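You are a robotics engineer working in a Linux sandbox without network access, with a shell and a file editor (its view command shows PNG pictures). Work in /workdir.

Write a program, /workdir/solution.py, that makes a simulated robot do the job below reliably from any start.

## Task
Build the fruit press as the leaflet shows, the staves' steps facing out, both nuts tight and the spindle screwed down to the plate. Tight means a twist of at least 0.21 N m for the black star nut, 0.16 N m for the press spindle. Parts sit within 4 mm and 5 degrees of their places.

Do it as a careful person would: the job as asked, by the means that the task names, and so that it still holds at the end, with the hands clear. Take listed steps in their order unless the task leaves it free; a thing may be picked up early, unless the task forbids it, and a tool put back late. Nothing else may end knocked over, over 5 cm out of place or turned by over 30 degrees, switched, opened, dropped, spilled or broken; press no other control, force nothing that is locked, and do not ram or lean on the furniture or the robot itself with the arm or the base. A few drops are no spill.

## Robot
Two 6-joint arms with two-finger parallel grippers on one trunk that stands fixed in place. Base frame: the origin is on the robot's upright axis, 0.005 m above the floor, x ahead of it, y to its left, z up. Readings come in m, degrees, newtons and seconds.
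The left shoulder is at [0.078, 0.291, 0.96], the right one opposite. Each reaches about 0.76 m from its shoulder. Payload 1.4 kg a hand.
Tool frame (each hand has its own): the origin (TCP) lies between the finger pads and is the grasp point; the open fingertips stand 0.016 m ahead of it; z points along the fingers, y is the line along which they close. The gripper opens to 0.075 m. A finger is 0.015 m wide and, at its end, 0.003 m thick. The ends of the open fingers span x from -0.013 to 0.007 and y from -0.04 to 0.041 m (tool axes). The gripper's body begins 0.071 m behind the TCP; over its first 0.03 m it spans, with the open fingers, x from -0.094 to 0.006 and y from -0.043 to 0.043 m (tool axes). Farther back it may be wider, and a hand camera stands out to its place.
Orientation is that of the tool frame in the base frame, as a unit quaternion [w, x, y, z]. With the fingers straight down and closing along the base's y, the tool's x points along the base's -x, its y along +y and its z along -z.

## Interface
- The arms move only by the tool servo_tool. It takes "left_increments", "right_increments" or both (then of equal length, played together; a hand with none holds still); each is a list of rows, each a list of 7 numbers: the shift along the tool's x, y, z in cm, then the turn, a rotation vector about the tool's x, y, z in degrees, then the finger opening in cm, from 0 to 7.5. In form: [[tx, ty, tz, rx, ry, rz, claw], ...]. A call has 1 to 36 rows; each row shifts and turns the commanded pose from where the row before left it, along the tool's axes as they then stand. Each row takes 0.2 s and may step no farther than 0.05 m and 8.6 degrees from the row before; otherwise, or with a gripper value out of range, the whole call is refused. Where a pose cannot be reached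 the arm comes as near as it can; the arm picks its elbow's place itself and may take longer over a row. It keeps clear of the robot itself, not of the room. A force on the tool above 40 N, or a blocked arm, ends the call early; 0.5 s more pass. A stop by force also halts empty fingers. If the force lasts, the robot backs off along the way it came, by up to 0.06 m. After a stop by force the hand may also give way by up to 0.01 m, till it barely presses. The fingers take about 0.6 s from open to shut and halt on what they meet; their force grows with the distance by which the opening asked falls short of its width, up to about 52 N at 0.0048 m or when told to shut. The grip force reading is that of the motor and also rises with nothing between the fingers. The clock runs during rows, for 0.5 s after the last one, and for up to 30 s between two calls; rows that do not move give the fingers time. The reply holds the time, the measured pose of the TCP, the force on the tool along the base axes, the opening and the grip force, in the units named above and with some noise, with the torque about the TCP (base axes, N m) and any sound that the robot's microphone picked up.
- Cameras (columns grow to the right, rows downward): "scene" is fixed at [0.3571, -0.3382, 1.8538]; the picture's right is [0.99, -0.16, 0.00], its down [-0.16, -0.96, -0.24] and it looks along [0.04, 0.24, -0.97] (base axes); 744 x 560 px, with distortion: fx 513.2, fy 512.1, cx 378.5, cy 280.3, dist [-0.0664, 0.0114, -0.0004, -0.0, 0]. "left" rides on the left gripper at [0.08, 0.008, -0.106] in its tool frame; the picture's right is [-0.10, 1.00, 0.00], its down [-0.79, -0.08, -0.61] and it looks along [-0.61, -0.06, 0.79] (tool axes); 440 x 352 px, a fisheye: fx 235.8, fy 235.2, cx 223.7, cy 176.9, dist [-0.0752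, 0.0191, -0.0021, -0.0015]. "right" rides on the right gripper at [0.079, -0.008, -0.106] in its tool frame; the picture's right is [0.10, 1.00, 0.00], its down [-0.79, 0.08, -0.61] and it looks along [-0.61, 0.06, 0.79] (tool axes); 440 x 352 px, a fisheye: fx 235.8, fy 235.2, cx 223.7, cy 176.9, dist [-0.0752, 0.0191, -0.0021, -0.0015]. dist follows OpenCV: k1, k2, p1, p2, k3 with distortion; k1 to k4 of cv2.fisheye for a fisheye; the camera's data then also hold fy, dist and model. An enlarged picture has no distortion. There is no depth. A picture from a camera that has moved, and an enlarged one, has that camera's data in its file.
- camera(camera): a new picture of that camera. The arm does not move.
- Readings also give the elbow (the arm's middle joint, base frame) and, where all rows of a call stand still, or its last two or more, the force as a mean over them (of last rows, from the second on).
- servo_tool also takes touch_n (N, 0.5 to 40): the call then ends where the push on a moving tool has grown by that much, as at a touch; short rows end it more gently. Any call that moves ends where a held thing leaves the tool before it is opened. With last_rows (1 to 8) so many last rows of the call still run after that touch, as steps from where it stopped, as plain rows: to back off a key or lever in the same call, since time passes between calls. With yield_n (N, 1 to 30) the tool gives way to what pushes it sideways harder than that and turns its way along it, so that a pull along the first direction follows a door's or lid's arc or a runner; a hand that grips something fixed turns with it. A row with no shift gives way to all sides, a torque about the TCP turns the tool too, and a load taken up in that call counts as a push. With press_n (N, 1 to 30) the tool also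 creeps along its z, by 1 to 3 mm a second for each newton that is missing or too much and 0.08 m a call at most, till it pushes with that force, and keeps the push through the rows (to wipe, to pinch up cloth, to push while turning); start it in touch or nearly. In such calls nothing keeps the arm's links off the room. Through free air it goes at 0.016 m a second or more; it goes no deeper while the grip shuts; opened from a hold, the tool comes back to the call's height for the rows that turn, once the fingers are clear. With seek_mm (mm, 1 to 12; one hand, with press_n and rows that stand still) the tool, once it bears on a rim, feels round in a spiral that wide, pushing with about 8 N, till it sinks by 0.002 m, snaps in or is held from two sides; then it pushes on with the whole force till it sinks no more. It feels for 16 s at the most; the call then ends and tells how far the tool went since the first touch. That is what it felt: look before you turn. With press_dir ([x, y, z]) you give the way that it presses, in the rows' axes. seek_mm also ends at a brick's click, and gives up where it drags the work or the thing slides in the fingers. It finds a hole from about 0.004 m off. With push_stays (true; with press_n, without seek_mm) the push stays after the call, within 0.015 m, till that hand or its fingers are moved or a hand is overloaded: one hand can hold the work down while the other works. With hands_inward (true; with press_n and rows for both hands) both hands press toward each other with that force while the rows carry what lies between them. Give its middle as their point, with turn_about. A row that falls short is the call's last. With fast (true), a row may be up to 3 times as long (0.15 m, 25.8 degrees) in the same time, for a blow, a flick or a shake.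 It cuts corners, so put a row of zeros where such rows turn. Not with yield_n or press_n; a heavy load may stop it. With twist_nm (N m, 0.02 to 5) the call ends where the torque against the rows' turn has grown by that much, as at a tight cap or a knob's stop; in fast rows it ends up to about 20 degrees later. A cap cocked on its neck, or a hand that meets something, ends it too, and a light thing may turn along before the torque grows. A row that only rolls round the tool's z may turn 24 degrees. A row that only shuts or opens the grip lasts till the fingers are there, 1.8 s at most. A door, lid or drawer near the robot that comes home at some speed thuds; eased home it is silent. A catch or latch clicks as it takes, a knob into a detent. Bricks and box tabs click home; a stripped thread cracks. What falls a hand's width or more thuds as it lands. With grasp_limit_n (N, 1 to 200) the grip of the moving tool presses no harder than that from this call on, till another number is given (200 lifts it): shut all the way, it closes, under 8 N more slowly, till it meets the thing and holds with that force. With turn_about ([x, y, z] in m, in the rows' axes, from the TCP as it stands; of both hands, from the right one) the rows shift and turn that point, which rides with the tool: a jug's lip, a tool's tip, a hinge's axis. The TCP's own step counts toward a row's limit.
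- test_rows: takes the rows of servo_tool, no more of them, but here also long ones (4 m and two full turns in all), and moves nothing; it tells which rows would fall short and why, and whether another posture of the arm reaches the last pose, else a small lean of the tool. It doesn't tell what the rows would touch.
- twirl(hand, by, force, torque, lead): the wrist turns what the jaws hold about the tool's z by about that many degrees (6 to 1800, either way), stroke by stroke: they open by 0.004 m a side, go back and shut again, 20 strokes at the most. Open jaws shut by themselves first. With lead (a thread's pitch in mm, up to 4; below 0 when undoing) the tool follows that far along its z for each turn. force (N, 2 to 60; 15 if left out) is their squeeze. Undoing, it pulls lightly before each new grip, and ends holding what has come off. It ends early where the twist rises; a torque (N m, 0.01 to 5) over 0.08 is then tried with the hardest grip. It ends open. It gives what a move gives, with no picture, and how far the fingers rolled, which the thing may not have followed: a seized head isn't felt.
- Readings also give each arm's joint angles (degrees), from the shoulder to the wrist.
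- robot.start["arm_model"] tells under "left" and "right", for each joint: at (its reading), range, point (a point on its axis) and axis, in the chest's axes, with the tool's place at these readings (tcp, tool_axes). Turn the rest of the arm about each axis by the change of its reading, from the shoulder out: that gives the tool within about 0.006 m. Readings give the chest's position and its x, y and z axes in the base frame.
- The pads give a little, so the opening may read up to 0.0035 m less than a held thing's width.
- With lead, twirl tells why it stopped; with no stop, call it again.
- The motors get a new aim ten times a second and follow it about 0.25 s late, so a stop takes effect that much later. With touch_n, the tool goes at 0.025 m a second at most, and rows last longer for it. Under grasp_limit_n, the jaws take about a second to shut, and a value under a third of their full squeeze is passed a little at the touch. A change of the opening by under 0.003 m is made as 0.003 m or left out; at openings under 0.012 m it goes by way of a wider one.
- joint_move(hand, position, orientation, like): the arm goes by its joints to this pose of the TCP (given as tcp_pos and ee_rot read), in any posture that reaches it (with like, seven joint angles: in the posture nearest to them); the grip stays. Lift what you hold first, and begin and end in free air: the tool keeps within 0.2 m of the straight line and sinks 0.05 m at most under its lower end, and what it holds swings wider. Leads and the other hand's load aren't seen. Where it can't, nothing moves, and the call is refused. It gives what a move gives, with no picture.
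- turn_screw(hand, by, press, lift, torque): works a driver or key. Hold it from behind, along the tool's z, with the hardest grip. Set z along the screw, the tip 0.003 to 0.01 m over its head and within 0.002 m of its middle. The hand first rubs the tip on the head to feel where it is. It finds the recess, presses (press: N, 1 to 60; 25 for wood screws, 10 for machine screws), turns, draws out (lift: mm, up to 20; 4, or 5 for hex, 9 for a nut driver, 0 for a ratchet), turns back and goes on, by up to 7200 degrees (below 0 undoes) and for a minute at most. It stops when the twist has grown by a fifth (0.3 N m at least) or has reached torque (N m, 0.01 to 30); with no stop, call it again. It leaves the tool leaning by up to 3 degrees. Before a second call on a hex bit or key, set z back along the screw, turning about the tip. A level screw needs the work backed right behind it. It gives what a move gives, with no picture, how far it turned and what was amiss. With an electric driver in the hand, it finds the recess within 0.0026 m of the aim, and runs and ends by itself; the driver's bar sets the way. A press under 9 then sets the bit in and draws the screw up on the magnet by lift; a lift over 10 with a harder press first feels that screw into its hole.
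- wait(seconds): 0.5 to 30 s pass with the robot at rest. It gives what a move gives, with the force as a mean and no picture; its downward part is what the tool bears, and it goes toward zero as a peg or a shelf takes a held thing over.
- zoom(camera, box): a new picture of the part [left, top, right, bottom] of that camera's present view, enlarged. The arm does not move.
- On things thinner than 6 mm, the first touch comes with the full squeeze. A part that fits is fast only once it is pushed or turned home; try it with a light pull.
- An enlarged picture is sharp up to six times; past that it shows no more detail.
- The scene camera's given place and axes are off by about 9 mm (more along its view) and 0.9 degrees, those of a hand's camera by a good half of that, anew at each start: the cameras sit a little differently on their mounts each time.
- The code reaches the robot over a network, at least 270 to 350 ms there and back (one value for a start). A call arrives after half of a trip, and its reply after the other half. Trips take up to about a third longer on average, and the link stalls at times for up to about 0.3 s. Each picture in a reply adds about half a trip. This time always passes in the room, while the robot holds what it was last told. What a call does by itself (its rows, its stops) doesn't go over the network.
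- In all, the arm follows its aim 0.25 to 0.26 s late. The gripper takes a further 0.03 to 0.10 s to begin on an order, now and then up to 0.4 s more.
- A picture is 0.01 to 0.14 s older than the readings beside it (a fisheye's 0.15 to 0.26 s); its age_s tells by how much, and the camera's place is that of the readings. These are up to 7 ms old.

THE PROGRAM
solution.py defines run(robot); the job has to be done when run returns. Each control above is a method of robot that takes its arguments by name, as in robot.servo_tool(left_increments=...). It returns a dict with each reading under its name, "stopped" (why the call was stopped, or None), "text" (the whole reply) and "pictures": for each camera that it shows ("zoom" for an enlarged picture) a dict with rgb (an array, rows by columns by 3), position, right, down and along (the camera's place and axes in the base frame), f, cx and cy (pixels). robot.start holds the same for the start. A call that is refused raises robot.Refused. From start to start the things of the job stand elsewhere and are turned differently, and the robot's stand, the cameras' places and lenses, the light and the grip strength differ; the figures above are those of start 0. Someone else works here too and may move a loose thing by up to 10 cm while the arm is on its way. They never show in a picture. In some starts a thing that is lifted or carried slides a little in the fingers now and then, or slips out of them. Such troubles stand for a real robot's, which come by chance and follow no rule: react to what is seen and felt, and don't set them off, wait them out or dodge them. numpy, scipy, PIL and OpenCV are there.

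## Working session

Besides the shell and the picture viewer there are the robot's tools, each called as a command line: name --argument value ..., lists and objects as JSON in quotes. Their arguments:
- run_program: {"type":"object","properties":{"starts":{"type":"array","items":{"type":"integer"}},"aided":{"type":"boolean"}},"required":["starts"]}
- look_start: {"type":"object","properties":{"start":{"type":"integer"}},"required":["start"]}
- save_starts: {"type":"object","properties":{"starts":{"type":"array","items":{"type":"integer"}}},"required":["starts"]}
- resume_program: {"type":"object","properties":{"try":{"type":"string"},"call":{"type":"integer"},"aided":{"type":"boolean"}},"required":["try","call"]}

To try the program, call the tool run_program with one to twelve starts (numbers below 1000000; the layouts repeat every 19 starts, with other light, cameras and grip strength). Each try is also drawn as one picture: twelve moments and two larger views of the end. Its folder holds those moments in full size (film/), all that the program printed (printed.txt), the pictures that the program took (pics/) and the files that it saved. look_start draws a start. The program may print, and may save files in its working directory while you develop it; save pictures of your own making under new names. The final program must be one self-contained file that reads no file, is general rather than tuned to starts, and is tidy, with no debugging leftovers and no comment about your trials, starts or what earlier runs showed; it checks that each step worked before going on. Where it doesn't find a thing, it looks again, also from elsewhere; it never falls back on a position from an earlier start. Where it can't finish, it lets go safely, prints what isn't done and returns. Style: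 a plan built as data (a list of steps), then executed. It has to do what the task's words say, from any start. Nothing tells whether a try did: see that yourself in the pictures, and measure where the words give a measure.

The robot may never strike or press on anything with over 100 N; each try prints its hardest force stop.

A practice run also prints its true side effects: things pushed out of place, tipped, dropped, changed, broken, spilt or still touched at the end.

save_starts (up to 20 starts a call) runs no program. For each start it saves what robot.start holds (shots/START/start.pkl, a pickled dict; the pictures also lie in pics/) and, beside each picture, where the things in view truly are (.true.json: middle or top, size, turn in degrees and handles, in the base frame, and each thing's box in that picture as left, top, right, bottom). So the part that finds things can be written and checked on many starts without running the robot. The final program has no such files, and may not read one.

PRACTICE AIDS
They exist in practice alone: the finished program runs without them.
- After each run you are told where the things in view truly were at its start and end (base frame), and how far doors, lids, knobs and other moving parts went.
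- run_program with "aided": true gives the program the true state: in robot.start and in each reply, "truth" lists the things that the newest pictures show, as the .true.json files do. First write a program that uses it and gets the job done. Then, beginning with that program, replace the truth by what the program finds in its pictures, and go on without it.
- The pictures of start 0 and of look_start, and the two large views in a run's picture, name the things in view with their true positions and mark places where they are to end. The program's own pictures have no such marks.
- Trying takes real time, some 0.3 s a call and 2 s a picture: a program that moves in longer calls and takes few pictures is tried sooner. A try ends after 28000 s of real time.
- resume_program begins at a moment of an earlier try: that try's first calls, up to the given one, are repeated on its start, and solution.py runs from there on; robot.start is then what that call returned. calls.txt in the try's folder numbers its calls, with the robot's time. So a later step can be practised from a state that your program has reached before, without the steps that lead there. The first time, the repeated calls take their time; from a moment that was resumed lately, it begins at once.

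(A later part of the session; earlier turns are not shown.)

View /workdir/runs/002_start0/pics/001_zoom.png

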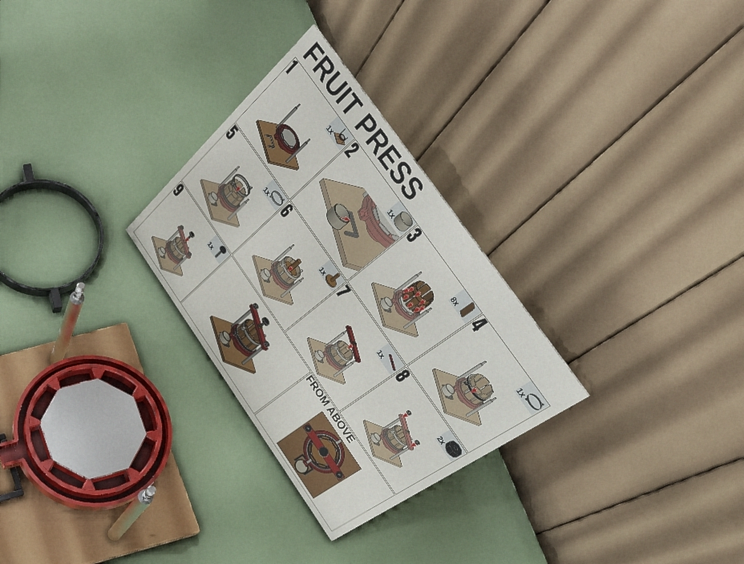

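View /workdir/runs/002_start0/pics/008_zoom.png

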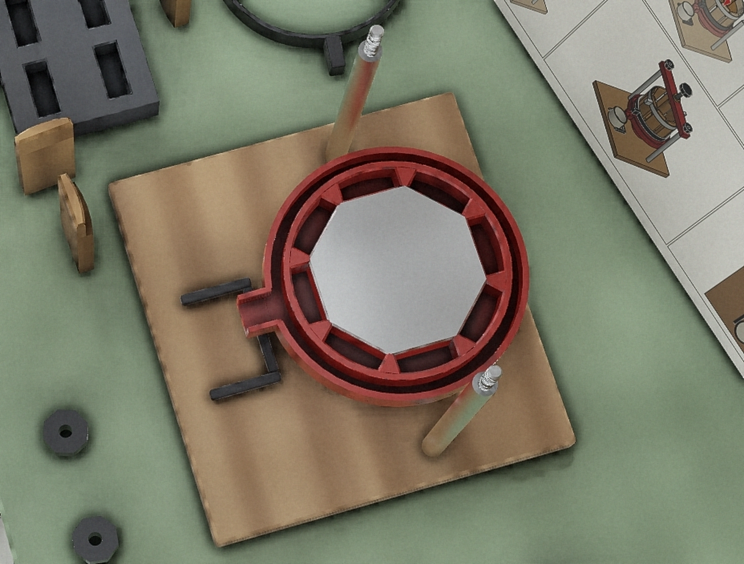

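View /workdir/runs/002_start0/pics/010_zoom.png

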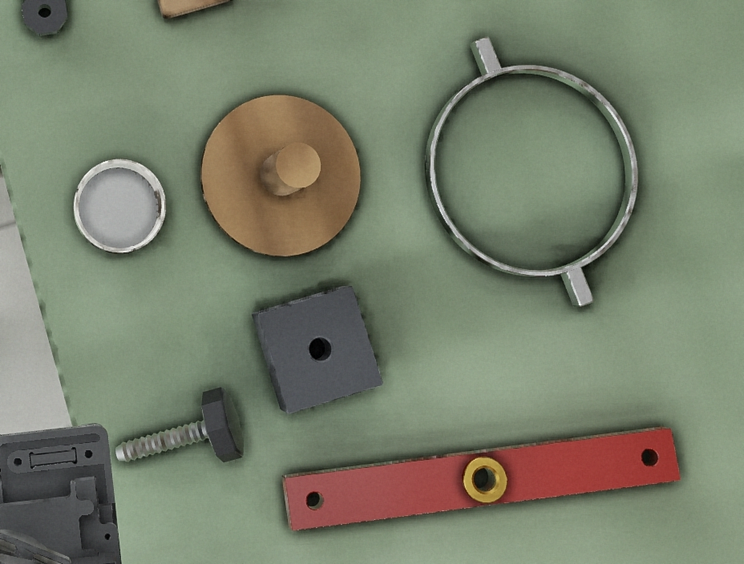

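View /workdir/runs/002_start0/pics/011_zoom.png

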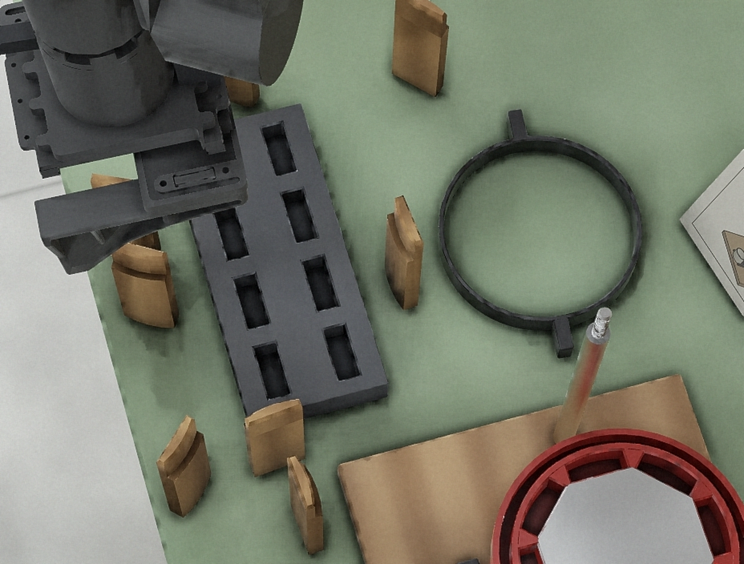

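View /workdir/runs/002_start0/pics/003_zoom.png

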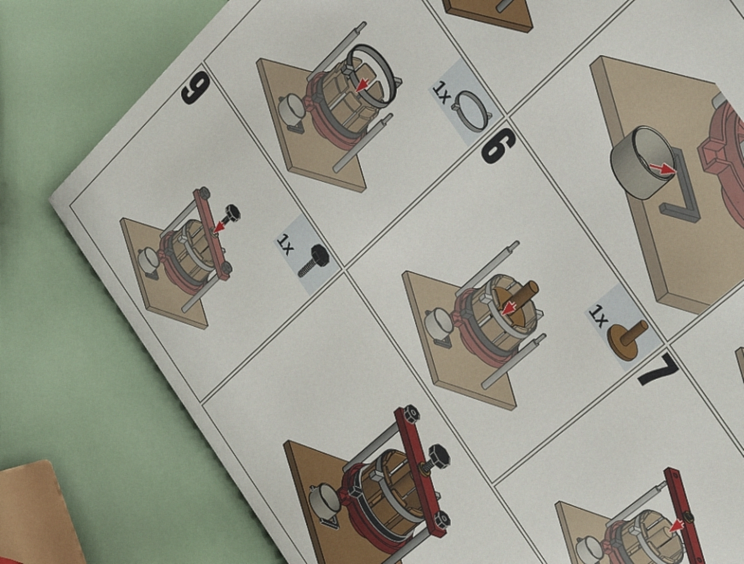

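View /workdir/runs/002_start0/pics/004_zoom.png

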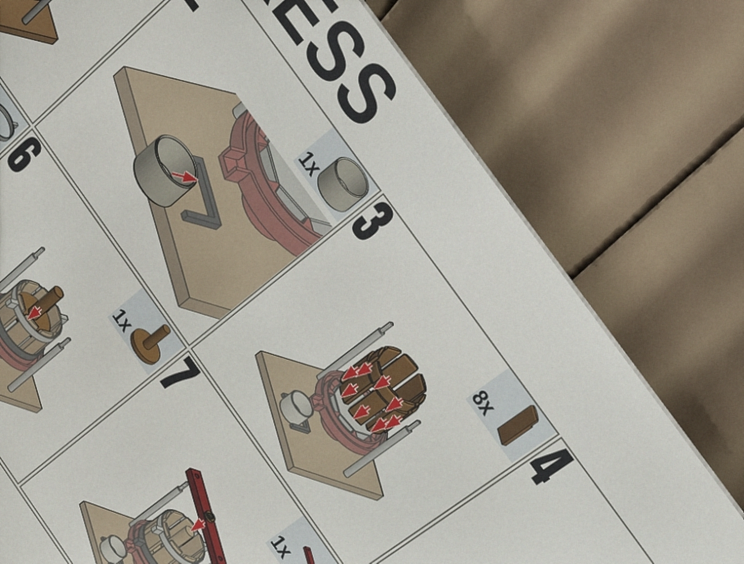

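View /workdir/runs/002_start0/pics/005_zoom.png

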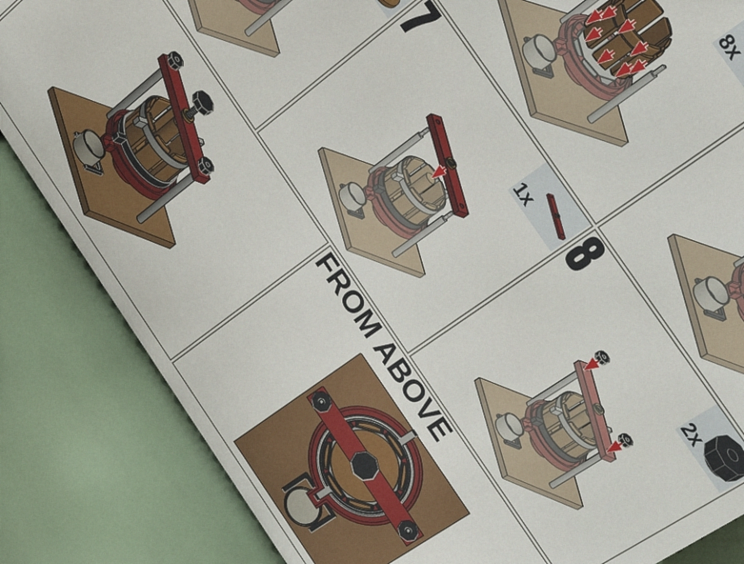

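View /workdir/runs/002_start0/pics/006_zoom.png

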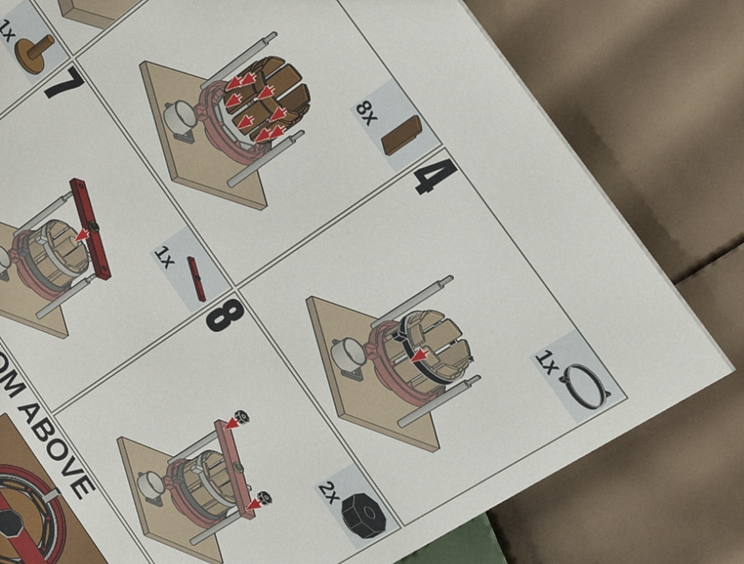

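View /workdir/runs/002_start0/film.png

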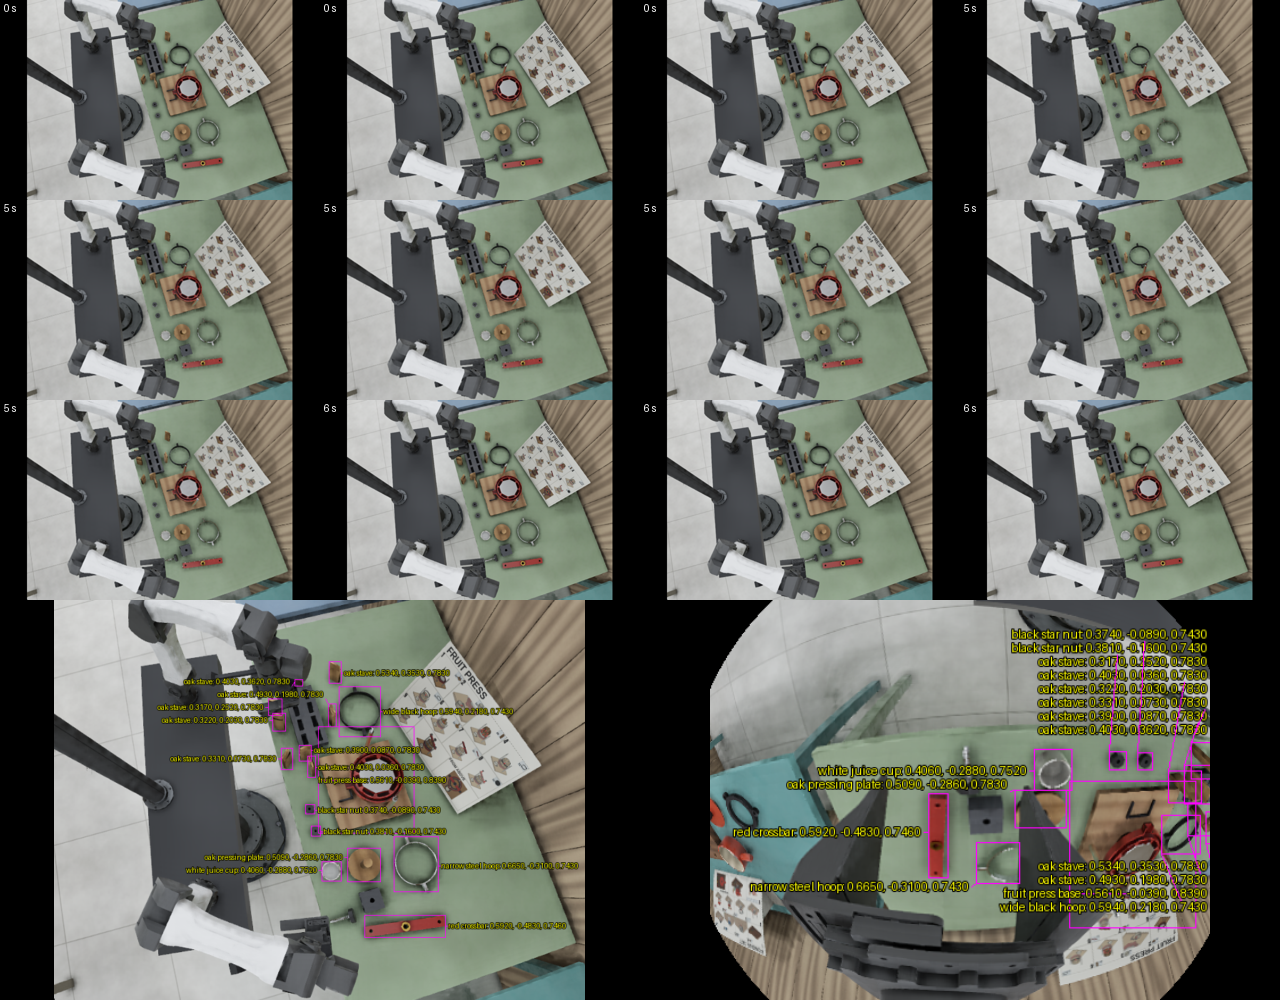

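```bash
cd /workdir; mkdir -p v; cat > mont.py <<'E'
import pickle, numpy as np, cv2, json
for g in range(0,19,4):
    ims=[]
    for s in range(g,g+4):
        if s<19:
            d=pickle.load(open(f'shots/{s}/start.pkl','rb'))
            im=d['pictures']['scene']['rgb'][:,:,::-1].copy()
            cv2.putText(im,str(s),(10,30),0,1,(0,0,255),2)
        else: im=im*0
        ims.append(im)
    cv2.imwrite(f'v/m{g}.png',np.vstack([np.hstack(ims[:2]),np.hstack(ims[2:])]))
for s in range(19):
    d=pickle.load(open(f'shots/{s}/start.pkl','rb'))
    p=d['pictures']['scene']
    print(s,p['position'],p['right'],p['along'],p['f'], d['left_tcp_pos'],d['right_tcp_pos'])
    T={}
    for c in ('scene','left','right'):
        for t in json.load(open(f'shots/{s}/pics/000_{c}.true.json'))['things']:
            T[(t['name'],tuple(t['centre']))]=t
    for t in T.values():
        if t['name']!='oak stave' or t['tilt']: print('   ',t['name'],t['centre'],t['size'],t['yaw'],t['tilt'],t['foot_top_z']) if s<4 or 'base' in t['name'] or 'spind' in t['name'] or t['tilt'] else None
E
python3 mont.py
```

```text
0 [ 0.3571 -0.3382  1.8538] [ 0.9863 -0.1649  0.    ] [ 0.04    0.2391 -0.9702] 513.2 [0.2976, 0.1494, 1.0255] [0.2754, -0.4452, 1.0081]
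    fruit press base [0.561, -0.039, 0.839] [0.25, 0.24, 0.207] -84.0 0 [0.735, 0.942]
    white juice cup [0.406, -0.288, 0.752] [0.056, 0.056, 0.034] 168.0 0 [0.735, 0.769]
    wide black hoop [0.594, 0.218, 0.743] [0.182, 0.139, 0.016] -90.0 0 [0.735, 0.751]
    narrow steel hoop [0.665, -0.31, 0.743] [0.173, 0.13, 0.016] -81.0 0 [0.735, 0.751]
    oak pressing plate [0.509, -0.286, 0.783] [0.099, 0.099, 0.096] 98.0 0 [0.735, 0.831]
    red crossbar [0.592, -0.483, 0.746] [0.236, 0.03, 0.022] 177.0 0 [0.735, 0.757]
    black star nut [0.381, -0.16, 0.743] [0.03, 0.03, 0.016] -113.0 0 [0.735, 0.751]
    black star nut [0.374, -0.089, 0.743] [0.03, 0.03, 0.016] 11.0 0 [0.735, 0.751]
1 [0.3657 0.2817 1.8568] [-0.8907 -0.4546  0.    ] [ 0.1211 -0.2373 -0.9638] 464.9 [0.307, 0.1302, 0.9828] [0.2653, -0.4563, 0.98]
    fruit press base [0.649, -0.097, 0.85] [0.25, 0.24, 0.207] -85.0 0 [0.746, 0.953]
    white juice cup [0.47, -0.132, 0.763] [0.056, 0.056, 0.034] -85.0 0 [0.746, 0.78]
    wide black hoop [0.7, 0.135, 0.754] [0.182, 0.139, 0.016] 3.0 0 [0.746, 0.762]
    narrow steel hoop [0.729, -0.345, 0.754] [0.173, 0.13, 0.016] -85.0 0 [0.746, 0.762]
    oak pressing plate [0.518, -0.33, 0.794] [0.099, 0.099, 0.096] -97.0 0 [0.746, 0.842]
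    red crossbar [0.423, -0.317, 0.757] [0.236, 0.03, 0.022] -86.0 0 [0.746, 0.768]
    black star nut [0.484, 0.008, 0.754] [0.03, 0.03, 0.016] 78.0 0 [0.746, 0.762]
    black star nut [0.483, -0.05, 0.754] [0.03, 0.03, 0.016] -92.0 0 [0.746, 0.762]
2 [0.1111 0.0773 2.1612] [-0.1505 -0.9886  0.    ] [ 0.3043 -0.0463 -0.9515] 709.7 [0.337, 0.2084, 0.9702] [0.306, -0.1301, 0.9702]
    fruit press base [0.55, -0.05, 0.838] [0.25, 0.24, 0.207] -89.0 0 [0.735, 0.942]
    white juice cup [0.368, -0.147, 0.752] [0.056, 0.056, 0.034] -88.0 0 [0.735, 0.769]
    wide black hoop [0.553, 0.242, 0.743] [0.182, 0.139, 0.016] -84.0 0 [0.735, 0.751]
    narrow steel hoop [0.653, -0.303, 0.743] [0.173, 0.13, 0.016] -83.0 0 [0.735, 0.751]
    oak pressing plate [0.496, -0.276, 0.783] [0.099, 0.099, 0.096] -111.0 0 [0.735, 0.831]
    red crossbar [0.36, -0.318, 0.746] [0.236, 0.03, 0.022] -87.0 0 [0.735, 0.757]
    black star nut [0.323, 0.019, 0.743] [0.03, 0.03, 0.016] 136.0 0 [0.735, 0.751]
    black star nut [0.356, -0.035, 0.743] [0.03, 0.03, 0.016] 20.0 0 [0.735, 0.751]
3 [0.3266 0.0662 1.9267] [-0.7696 -0.6385  0.    ] [ 0.134  -0.1616 -0.9777] 513.1 [0.2848, 0.428, 0.9998] [0.292, -0.1623, 1.0131]
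    fruit press base [0.586, -0.2, 0.845] [0.25, 0.24, 0.207] -98.0 0 [0.742, 0.949]
    white juice cup [0.343, -0.27, 0.759] [0.056, 0.056, 0.034] 26.0 0 [0.742, 0.776]
    wide black hoop [0.625, 0.067, 0.75] [0.182, 0.139, 0.016] -88.0 0 [0.742, 0.758]
    narrow steel hoop [0.61, -0.55, 0.75] [0.173, 0.13, 0.016] -173.0 0 [0.742, 0.758]
    oak pressing plate [0.447, -0.413, 0.79] [0.099, 0.099, 0.096] -85.0 0 [0.742, 0.838]
    red crossbar [0.347, -0.506, 0.753] [0.236, 0.03, 0.022] -92.0 0 [0.742, 0.764]
    black star nut [0.396, -0.062, 0.75] [0.03, 0.03, 0.016] -52.0 0 [0.742, 0.758]
    black star nut [0.364, -0.142, 0.75] [0.03, 0.03, 0.016] 116.0 0 [0.742, 0.758]
4 [-0.4658 -0.7608  1.6734] [ 0.5569 -0.8306  0.    ] [ 0.6701  0.4493 -0.5908] 709.7 [0.3036, 0.1436, 0.9708] [0.3109, -0.125, 0.9706]
    fruit press base [0.564, -0.092, 0.839] [0.25, 0.24, 0.207] -95.0 0 [0.735, 0.942]
5 [0.3745 0.2186 1.8626] [-0.6137 -0.7895  0.    ] [ 0.1806 -0.1404 -0.9735] 546.7 [0.3295, 0.2199, 0.9662] [0.2664, -0.0499, 0.9669]
    fruit press base [0.68, 0.033, 0.834] [0.25, 0.24, 0.207] -91.0 0 [0.73, 0.937]
6 [ 0.152  -0.2337  1.9811] [ 0.2189 -0.9758  0.    ] [ 0.2386  0.0535 -0.9696] 537.4 [0.3093, 0.3668, 0.9731] [0.2886, -0.2698, 0.9764]
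    fruit press base [0.477, -0.34, 0.845] [0.25, 0.24, 0.207] -130.0 0 [0.741, 0.948]
7 [0.5158 0.2775 1.813 ] [-0.9825 -0.1862  0.    ] [ 0.049  -0.2585 -0.9648] 512.7 [0.2588, 0.0802, 1.017] [0.2764, -0.1867, 1.0141]
    fruit press base [0.565, -0.151, 0.848] [0.25, 0.24, 0.207] -128.0 0 [0.744, 0.951]
    oak stave [0.685, -0.01, 0.764] [0.036, 0.013, 0.095] 60.0 78 [0.744, 0.784]
8 [0.3629 0.0732 1.8796] [-0.4317 -0.902   0.    ] [ 0.1394 -0.0667 -0.988 ] 561.2 [0.3005, 0.1397, 1.0214] [0.321, -0.0955, 0.9739]
    fruit press base [0.555, -0.17, 0.84] [0.25, 0.24, 0.207] -51.0 0 [0.737, 0.944]
9 [ 0.2258 -0.1282  1.9224] [ 0.2939 -0.9558  0.    ] [ 0.2432  0.0748 -0.9671] 619.1 [0.3057, 0.1367, 0.9943] [0.2683, -0.4485, 0.9865]
    fruit press base [0.578, -0.07, 0.836] [0.25, 0.24, 0.207] -93.0 0 [0.733, 0.94]
10 [ 0.2984 -0.0818  1.9505] [ 0.0625 -0.998   0.    ] [ 0.1419  0.0089 -0.9898] 611.7 [0.3227, 0.0928, 0.9702] [0.2955, -0.1535, 0.9695]
    fruit press base [0.596, -0.106, 0.837] [0.25, 0.24, 0.207] -83.0 0 [0.734, 0.941]
11 [ 0.2553 -0.0699  1.9337] [ 0.1322 -0.9912  0.    ] [ 0.2249  0.03   -0.9739] 607.7 [0.2642, 0.4578, 0.9968] [0.3423, -0.195, 0.9724]
    fruit press base [0.603, -0.152, 0.84] [0.25, 0.24, 0.207] -96.0 0 [0.736, 0.943]
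12 [0.5293 0.1995 1.841 ] [-0.9863  0.1649  0.    ] [-0.0478 -0.2859 -0.9571] 549.8 [0.2629, 0.0603, 0.9768] [0.3187, -0.2331, 1.0052]
    fruit press base [0.53, -0.193, 0.842] [0.25, 0.24, 0.207] -127.0 0 [0.738, 0.945]
13 [0.0582 0.2782 2.1784] [-0.3251 -0.9457  0.    ] [ 0.378  -0.1299 -0.9166] 709.7 [0.2118, 0.5072, 0.9816] [0.2674, -0.0426, 0.9838]
    fruit press base [0.689, 0.076, 0.85] [0.25, 0.24, 0.207] -73.0 0 [0.746, 0.953]
14 [0.0852 0.0386 1.8529] [-0.2227 -0.9749  0.    ] [ 0.3365 -0.0769 -0.9386] 579.8 [0.2508, 0.4793, 0.9691] [0.2779, -0.4429, 1.0088]
    fruit press base [0.618, -0.067, 0.84] [0.25, 0.24, 0.207] -89.0 0 [0.737, 0.944]
15 [0.1169 0.2839 1.8422] [-0.6345 -0.7729  0.    ] [ 0.303  -0.2487 -0.92  ] 679.1 [0.2401, 0.4897, 1.0059] [0.2698, -0.0502, 0.9711]
    fruit press base [0.524, -0.108, 0.838] [0.25, 0.24, 0.207] -124.0 0 [0.735, 0.942]
16 [0.4    0.263  1.8536] [-0.8783 -0.4782  0.    ] [ 0.1252 -0.2299 -0.9651] 421.0 [0.3007, 0.1418, 1.0122] [0.3039, -0.133, 1.0155]
    fruit press base [0.613, -0.137, 0.835] [0.25, 0.24, 0.207] -100.0 0 [0.731, 0.938]
17 [0.1579 0.139  1.8735] [-0.6034 -0.7974  0.    ] [ 0.2234 -0.169  -0.96  ] 507.0 [0.2683, 0.4525, 0.9969] [0.2552, -0.4689, 0.9648]
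    fruit press base [0.565, -0.127, 0.835] [0.25, 0.24, 0.207] -101.0 0 [0.731, 0.938]
18 [0.2247 0.1291 1.908 ] [-0.4576 -0.8891  0.    ] [ 0.2227 -0.1146 -0.9681] 565.5 [0.2541, 0.4734, 1.0269] [0.3167, -0.1044, 0.9746]
    fruit press base [0.592, -0.103, 0.842] [0.25, 0.24, 0.207] -94.0 0 [0.739, 0.946]
```

View /workdir/v/m0.png

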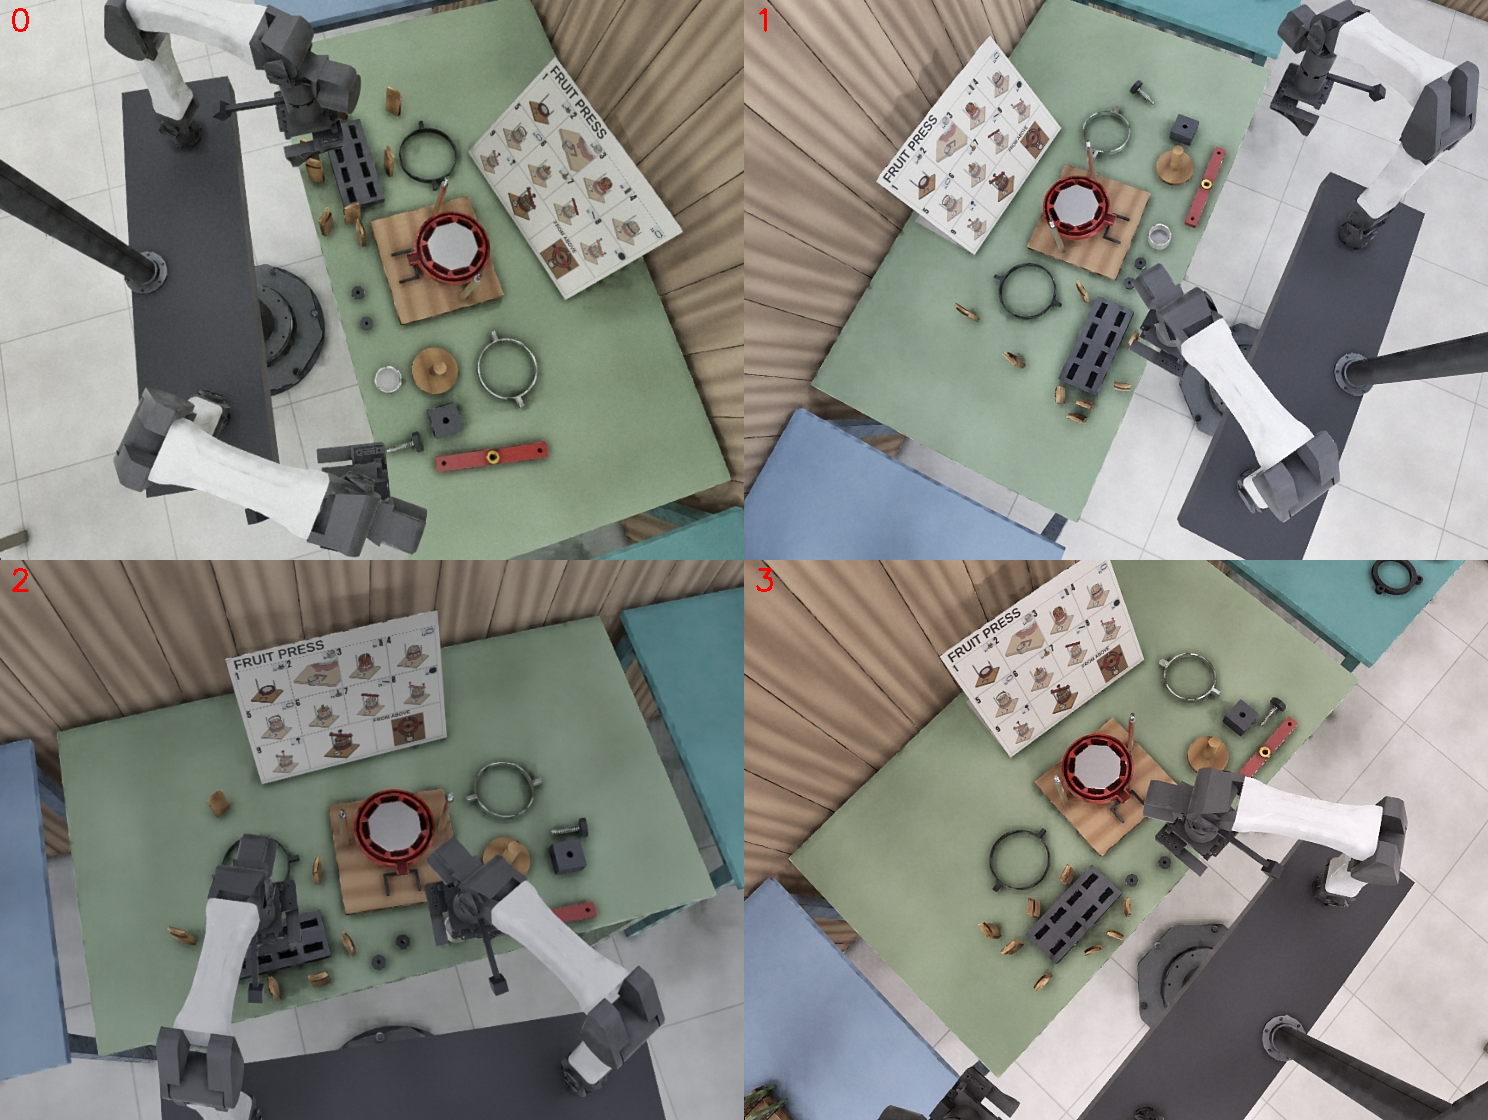

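View /workdir/v/m4.png

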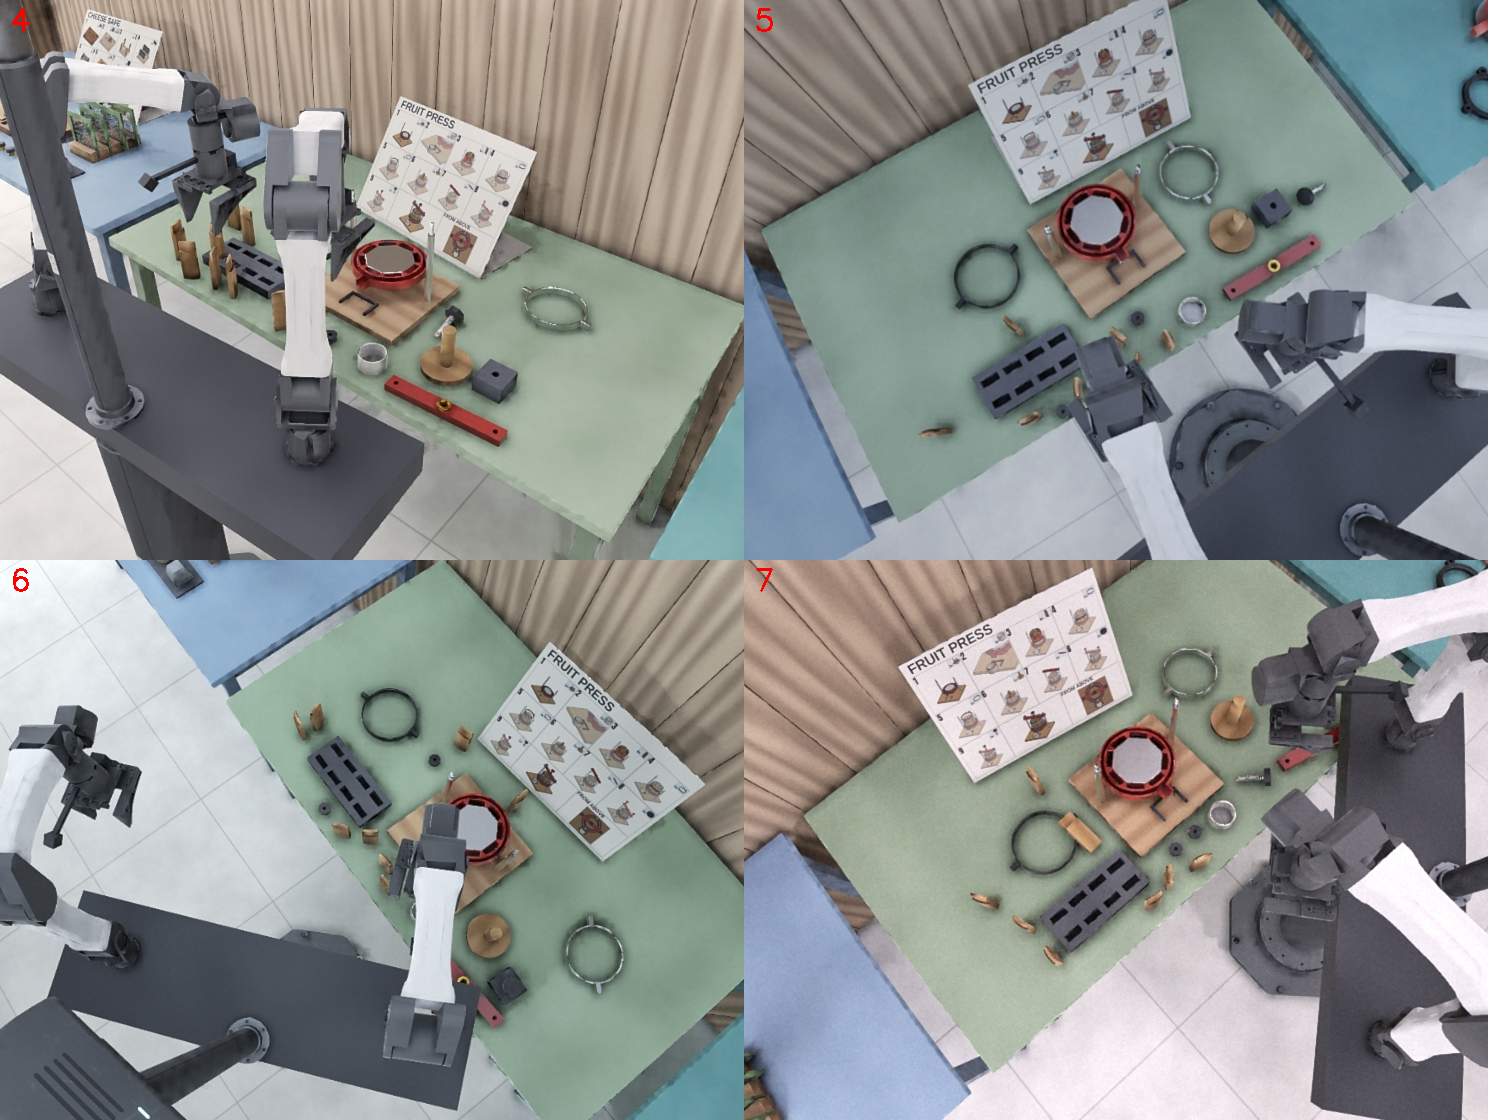

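View /workdir/v/m8.png

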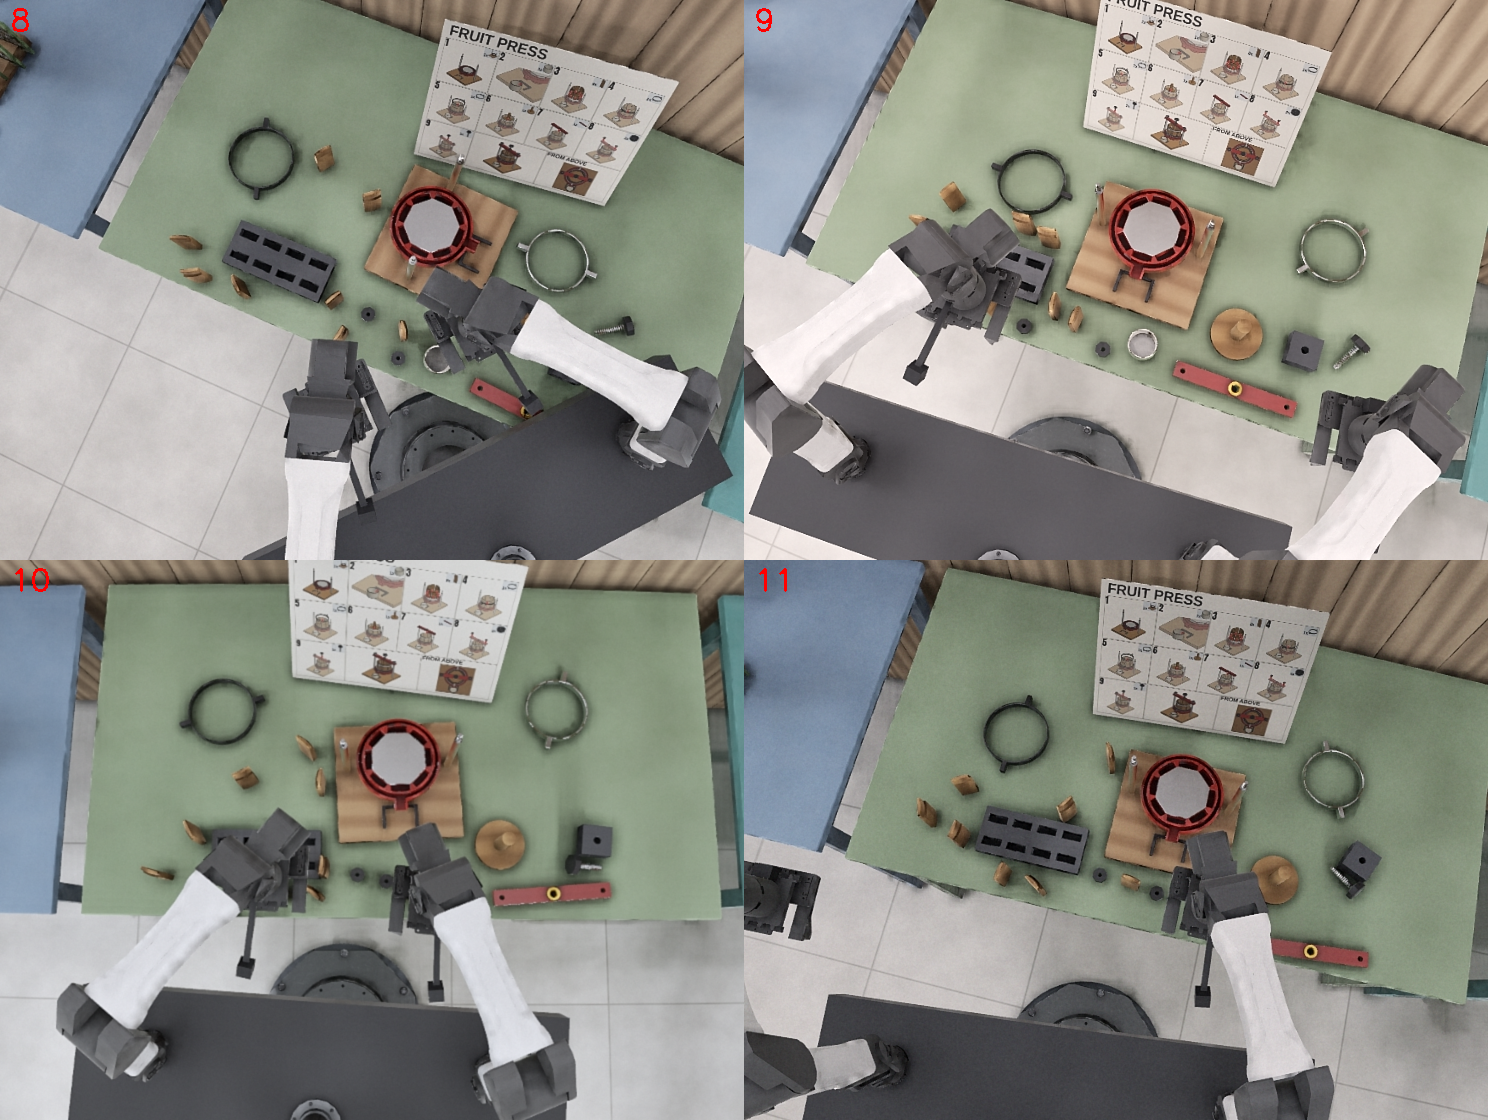

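View /workdir/v/m12.png

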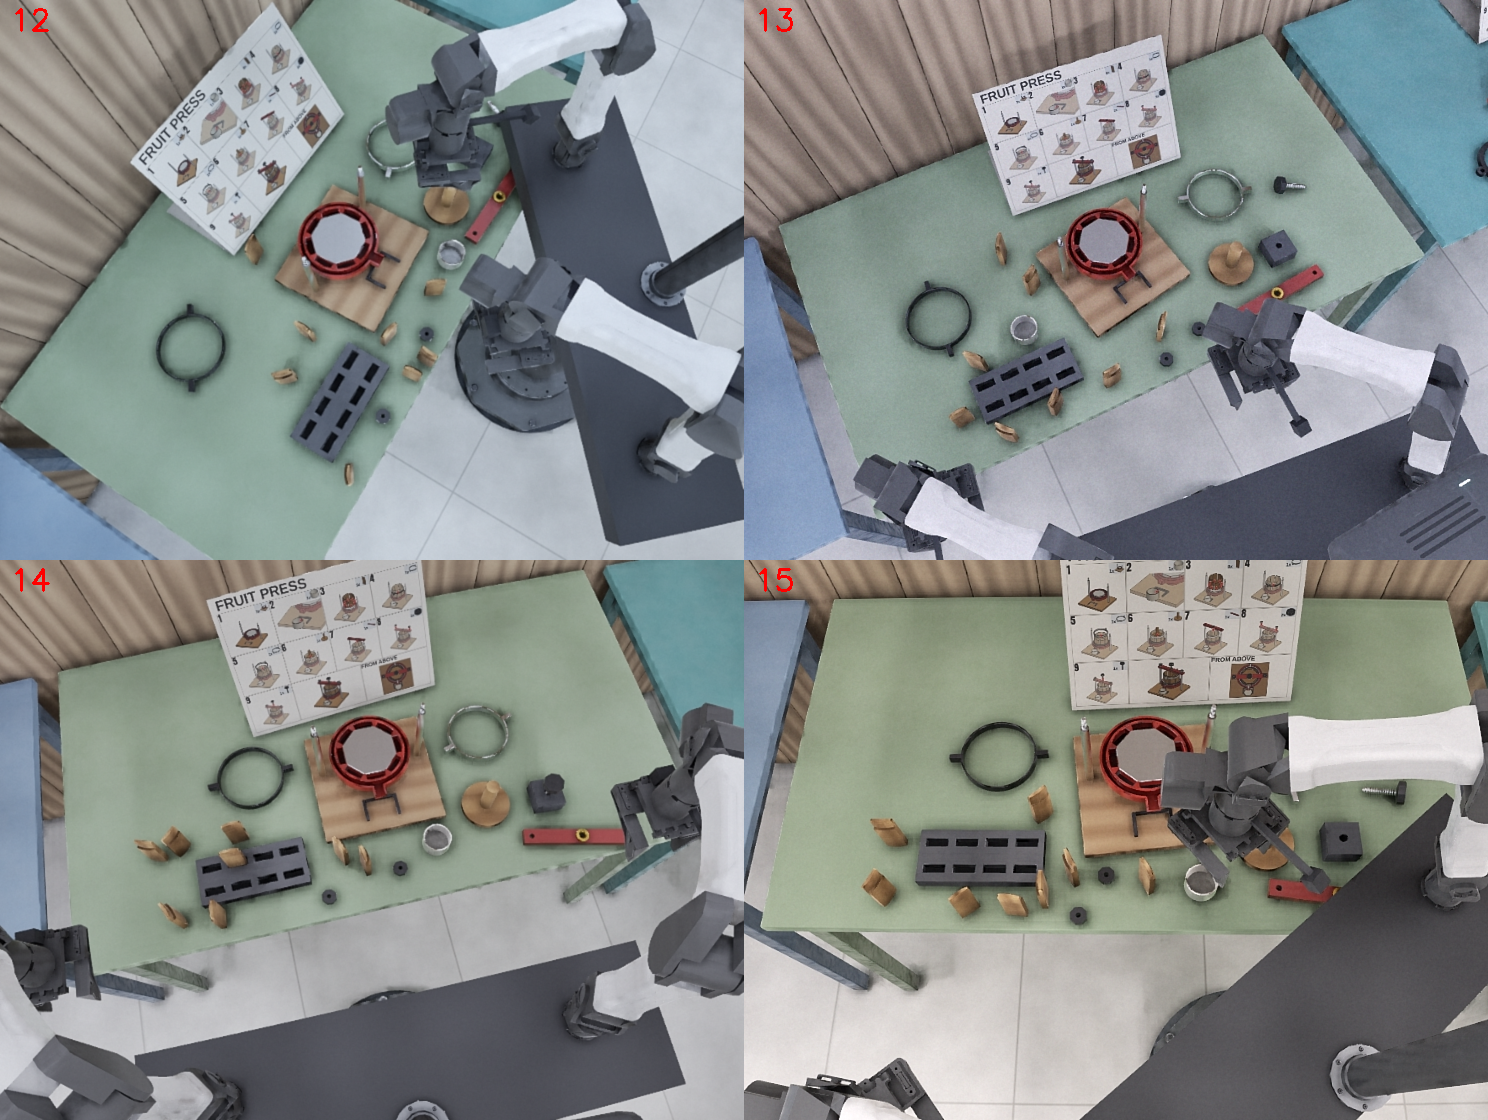

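View /workdir/v/m16.png

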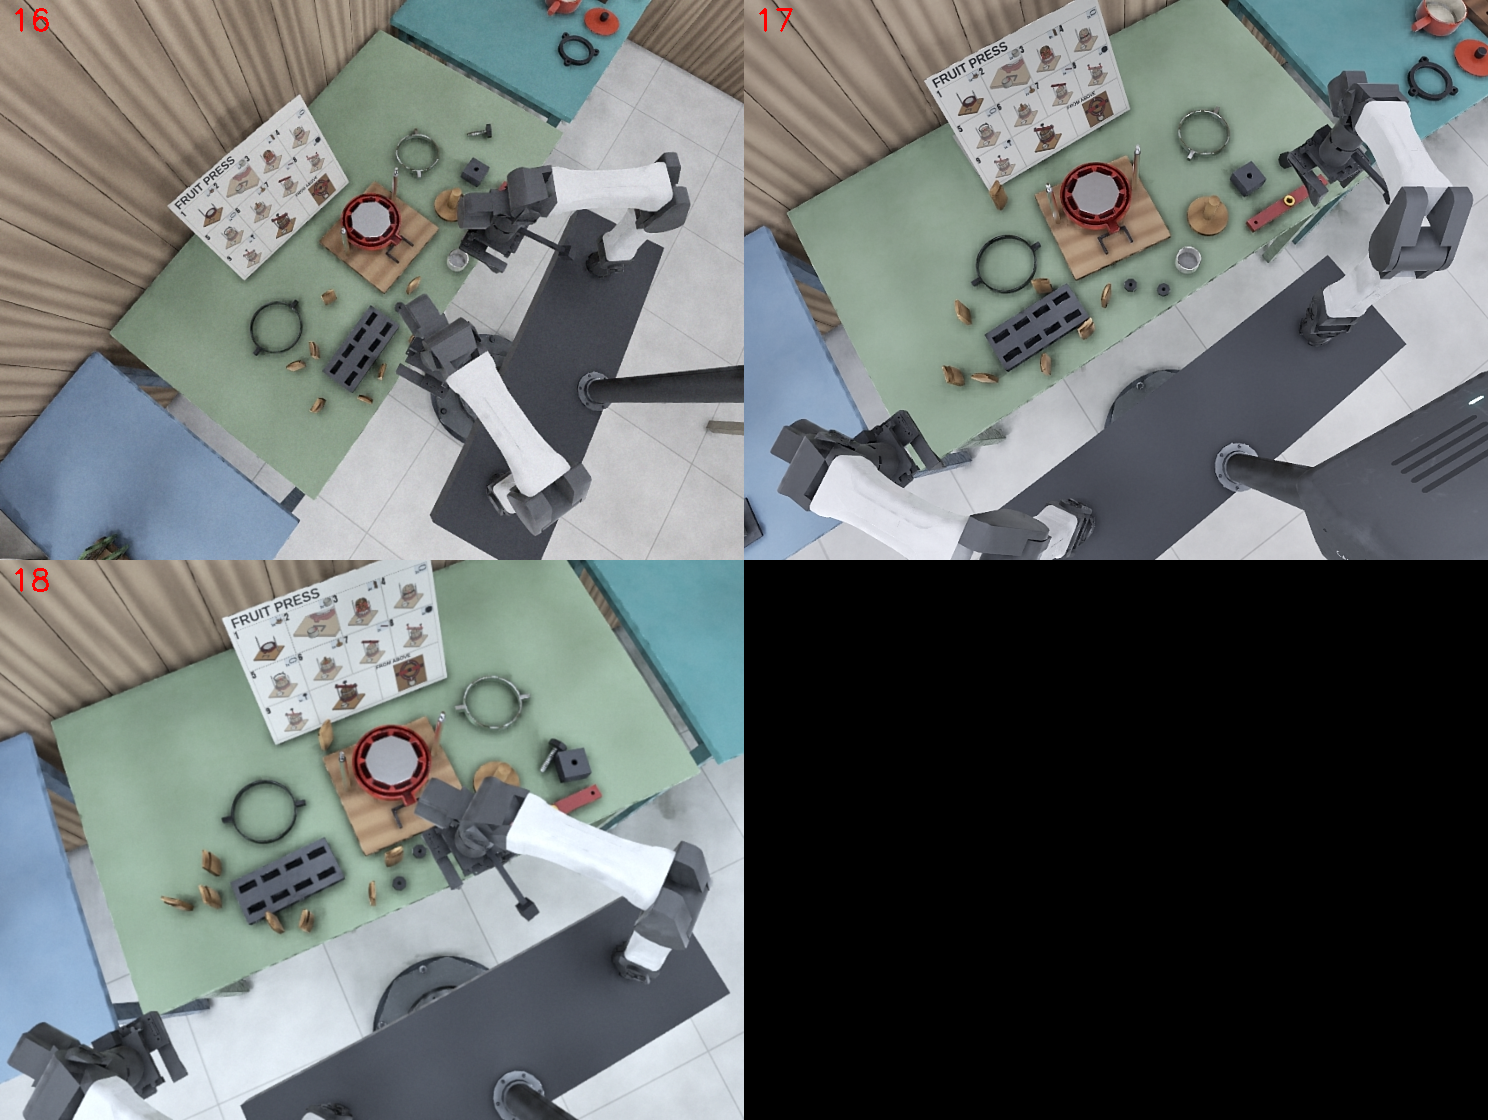

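save_starts --starts '[19,20,21,22,23,24,25,26,27,28,29,30,31,32,33,34,35,36,37,45]'

```text
shots/19: start.pkl, pics/000_scene.true.json, pics/000_right.true.json, pics/000_left.true.json
shots/20: start.pkl, pics/000_scene.true.json, pics/000_right.true.json, pics/000_left.true.json
shots/21: start.pkl, pics/000_scene.true.json, pics/000_right.true.json, pics/000_left.true.json
shots/22: start.pkl, pics/000_scene.true.json, pics/000_right.true.json, pics/000_left.true.json
shots/23: start.pkl, pics/000_scene.true.json, pics/000_right.true.json, pics/000_left.true.json
shots/24: start.pkl, pics/000_scene.true.json, pics/000_right.true.json, pics/000_left.true.json
shots/25: start.pkl, pics/000_scene.true.json, pics/000_right.true.json, pics/000_left.true.json
shots/26: start.pkl, pics/000_scene.true.json, pics/000_right.true.json, pics/000_left.true.json
shots/27: start.pkl, pics/000_scene.true.json, pics/000_right.true.json, pics/000_left.true.json
shots/28: start.pkl, pics/000_scene.true.json, pics/000_right.true.json, pics/000_left.true.json
shots/29: start.pkl, pics/000_scene.true.json, pics/000_right.true.json, pics/000_left.true.json
shots/30: start.pkl, pics/000_scene.true.json, pics/000_right.true.json, pics/000_left.true.json
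shots/31: start.pkl, pics/000_scene.true.json, pics/000_right.true.json, pics/000_left.true.json
shots/32: start.pkl, pics/000_scene.true.json, pics/000_right.true.json, pics/000_left.true.json
shots/33: start.pkl, pics/000_scene.true.json, pics/000_right.true.json, pics/000_left.true.json
shots/34: start.pkl, pics/000_scene.true.json, pics/000_right.true.json, pics/000_left.true.json
shots/35: start.pkl, pics/000_scene.true.json, pics/000_right.true.json, pics/000_left.true.json
shots/36: start.pkl, pics/000_scene.true.json, pics/000_right.true.json, pics/000_left.true.json
shots/37: start.pkl, pics/000_scene.true.json, pics/000_right.true.json, pics/000_left.true.json
shots/45: start.pkl, pics/000_scene.true.json, pics/000_right.true.json, pics/000_left.true.json
```

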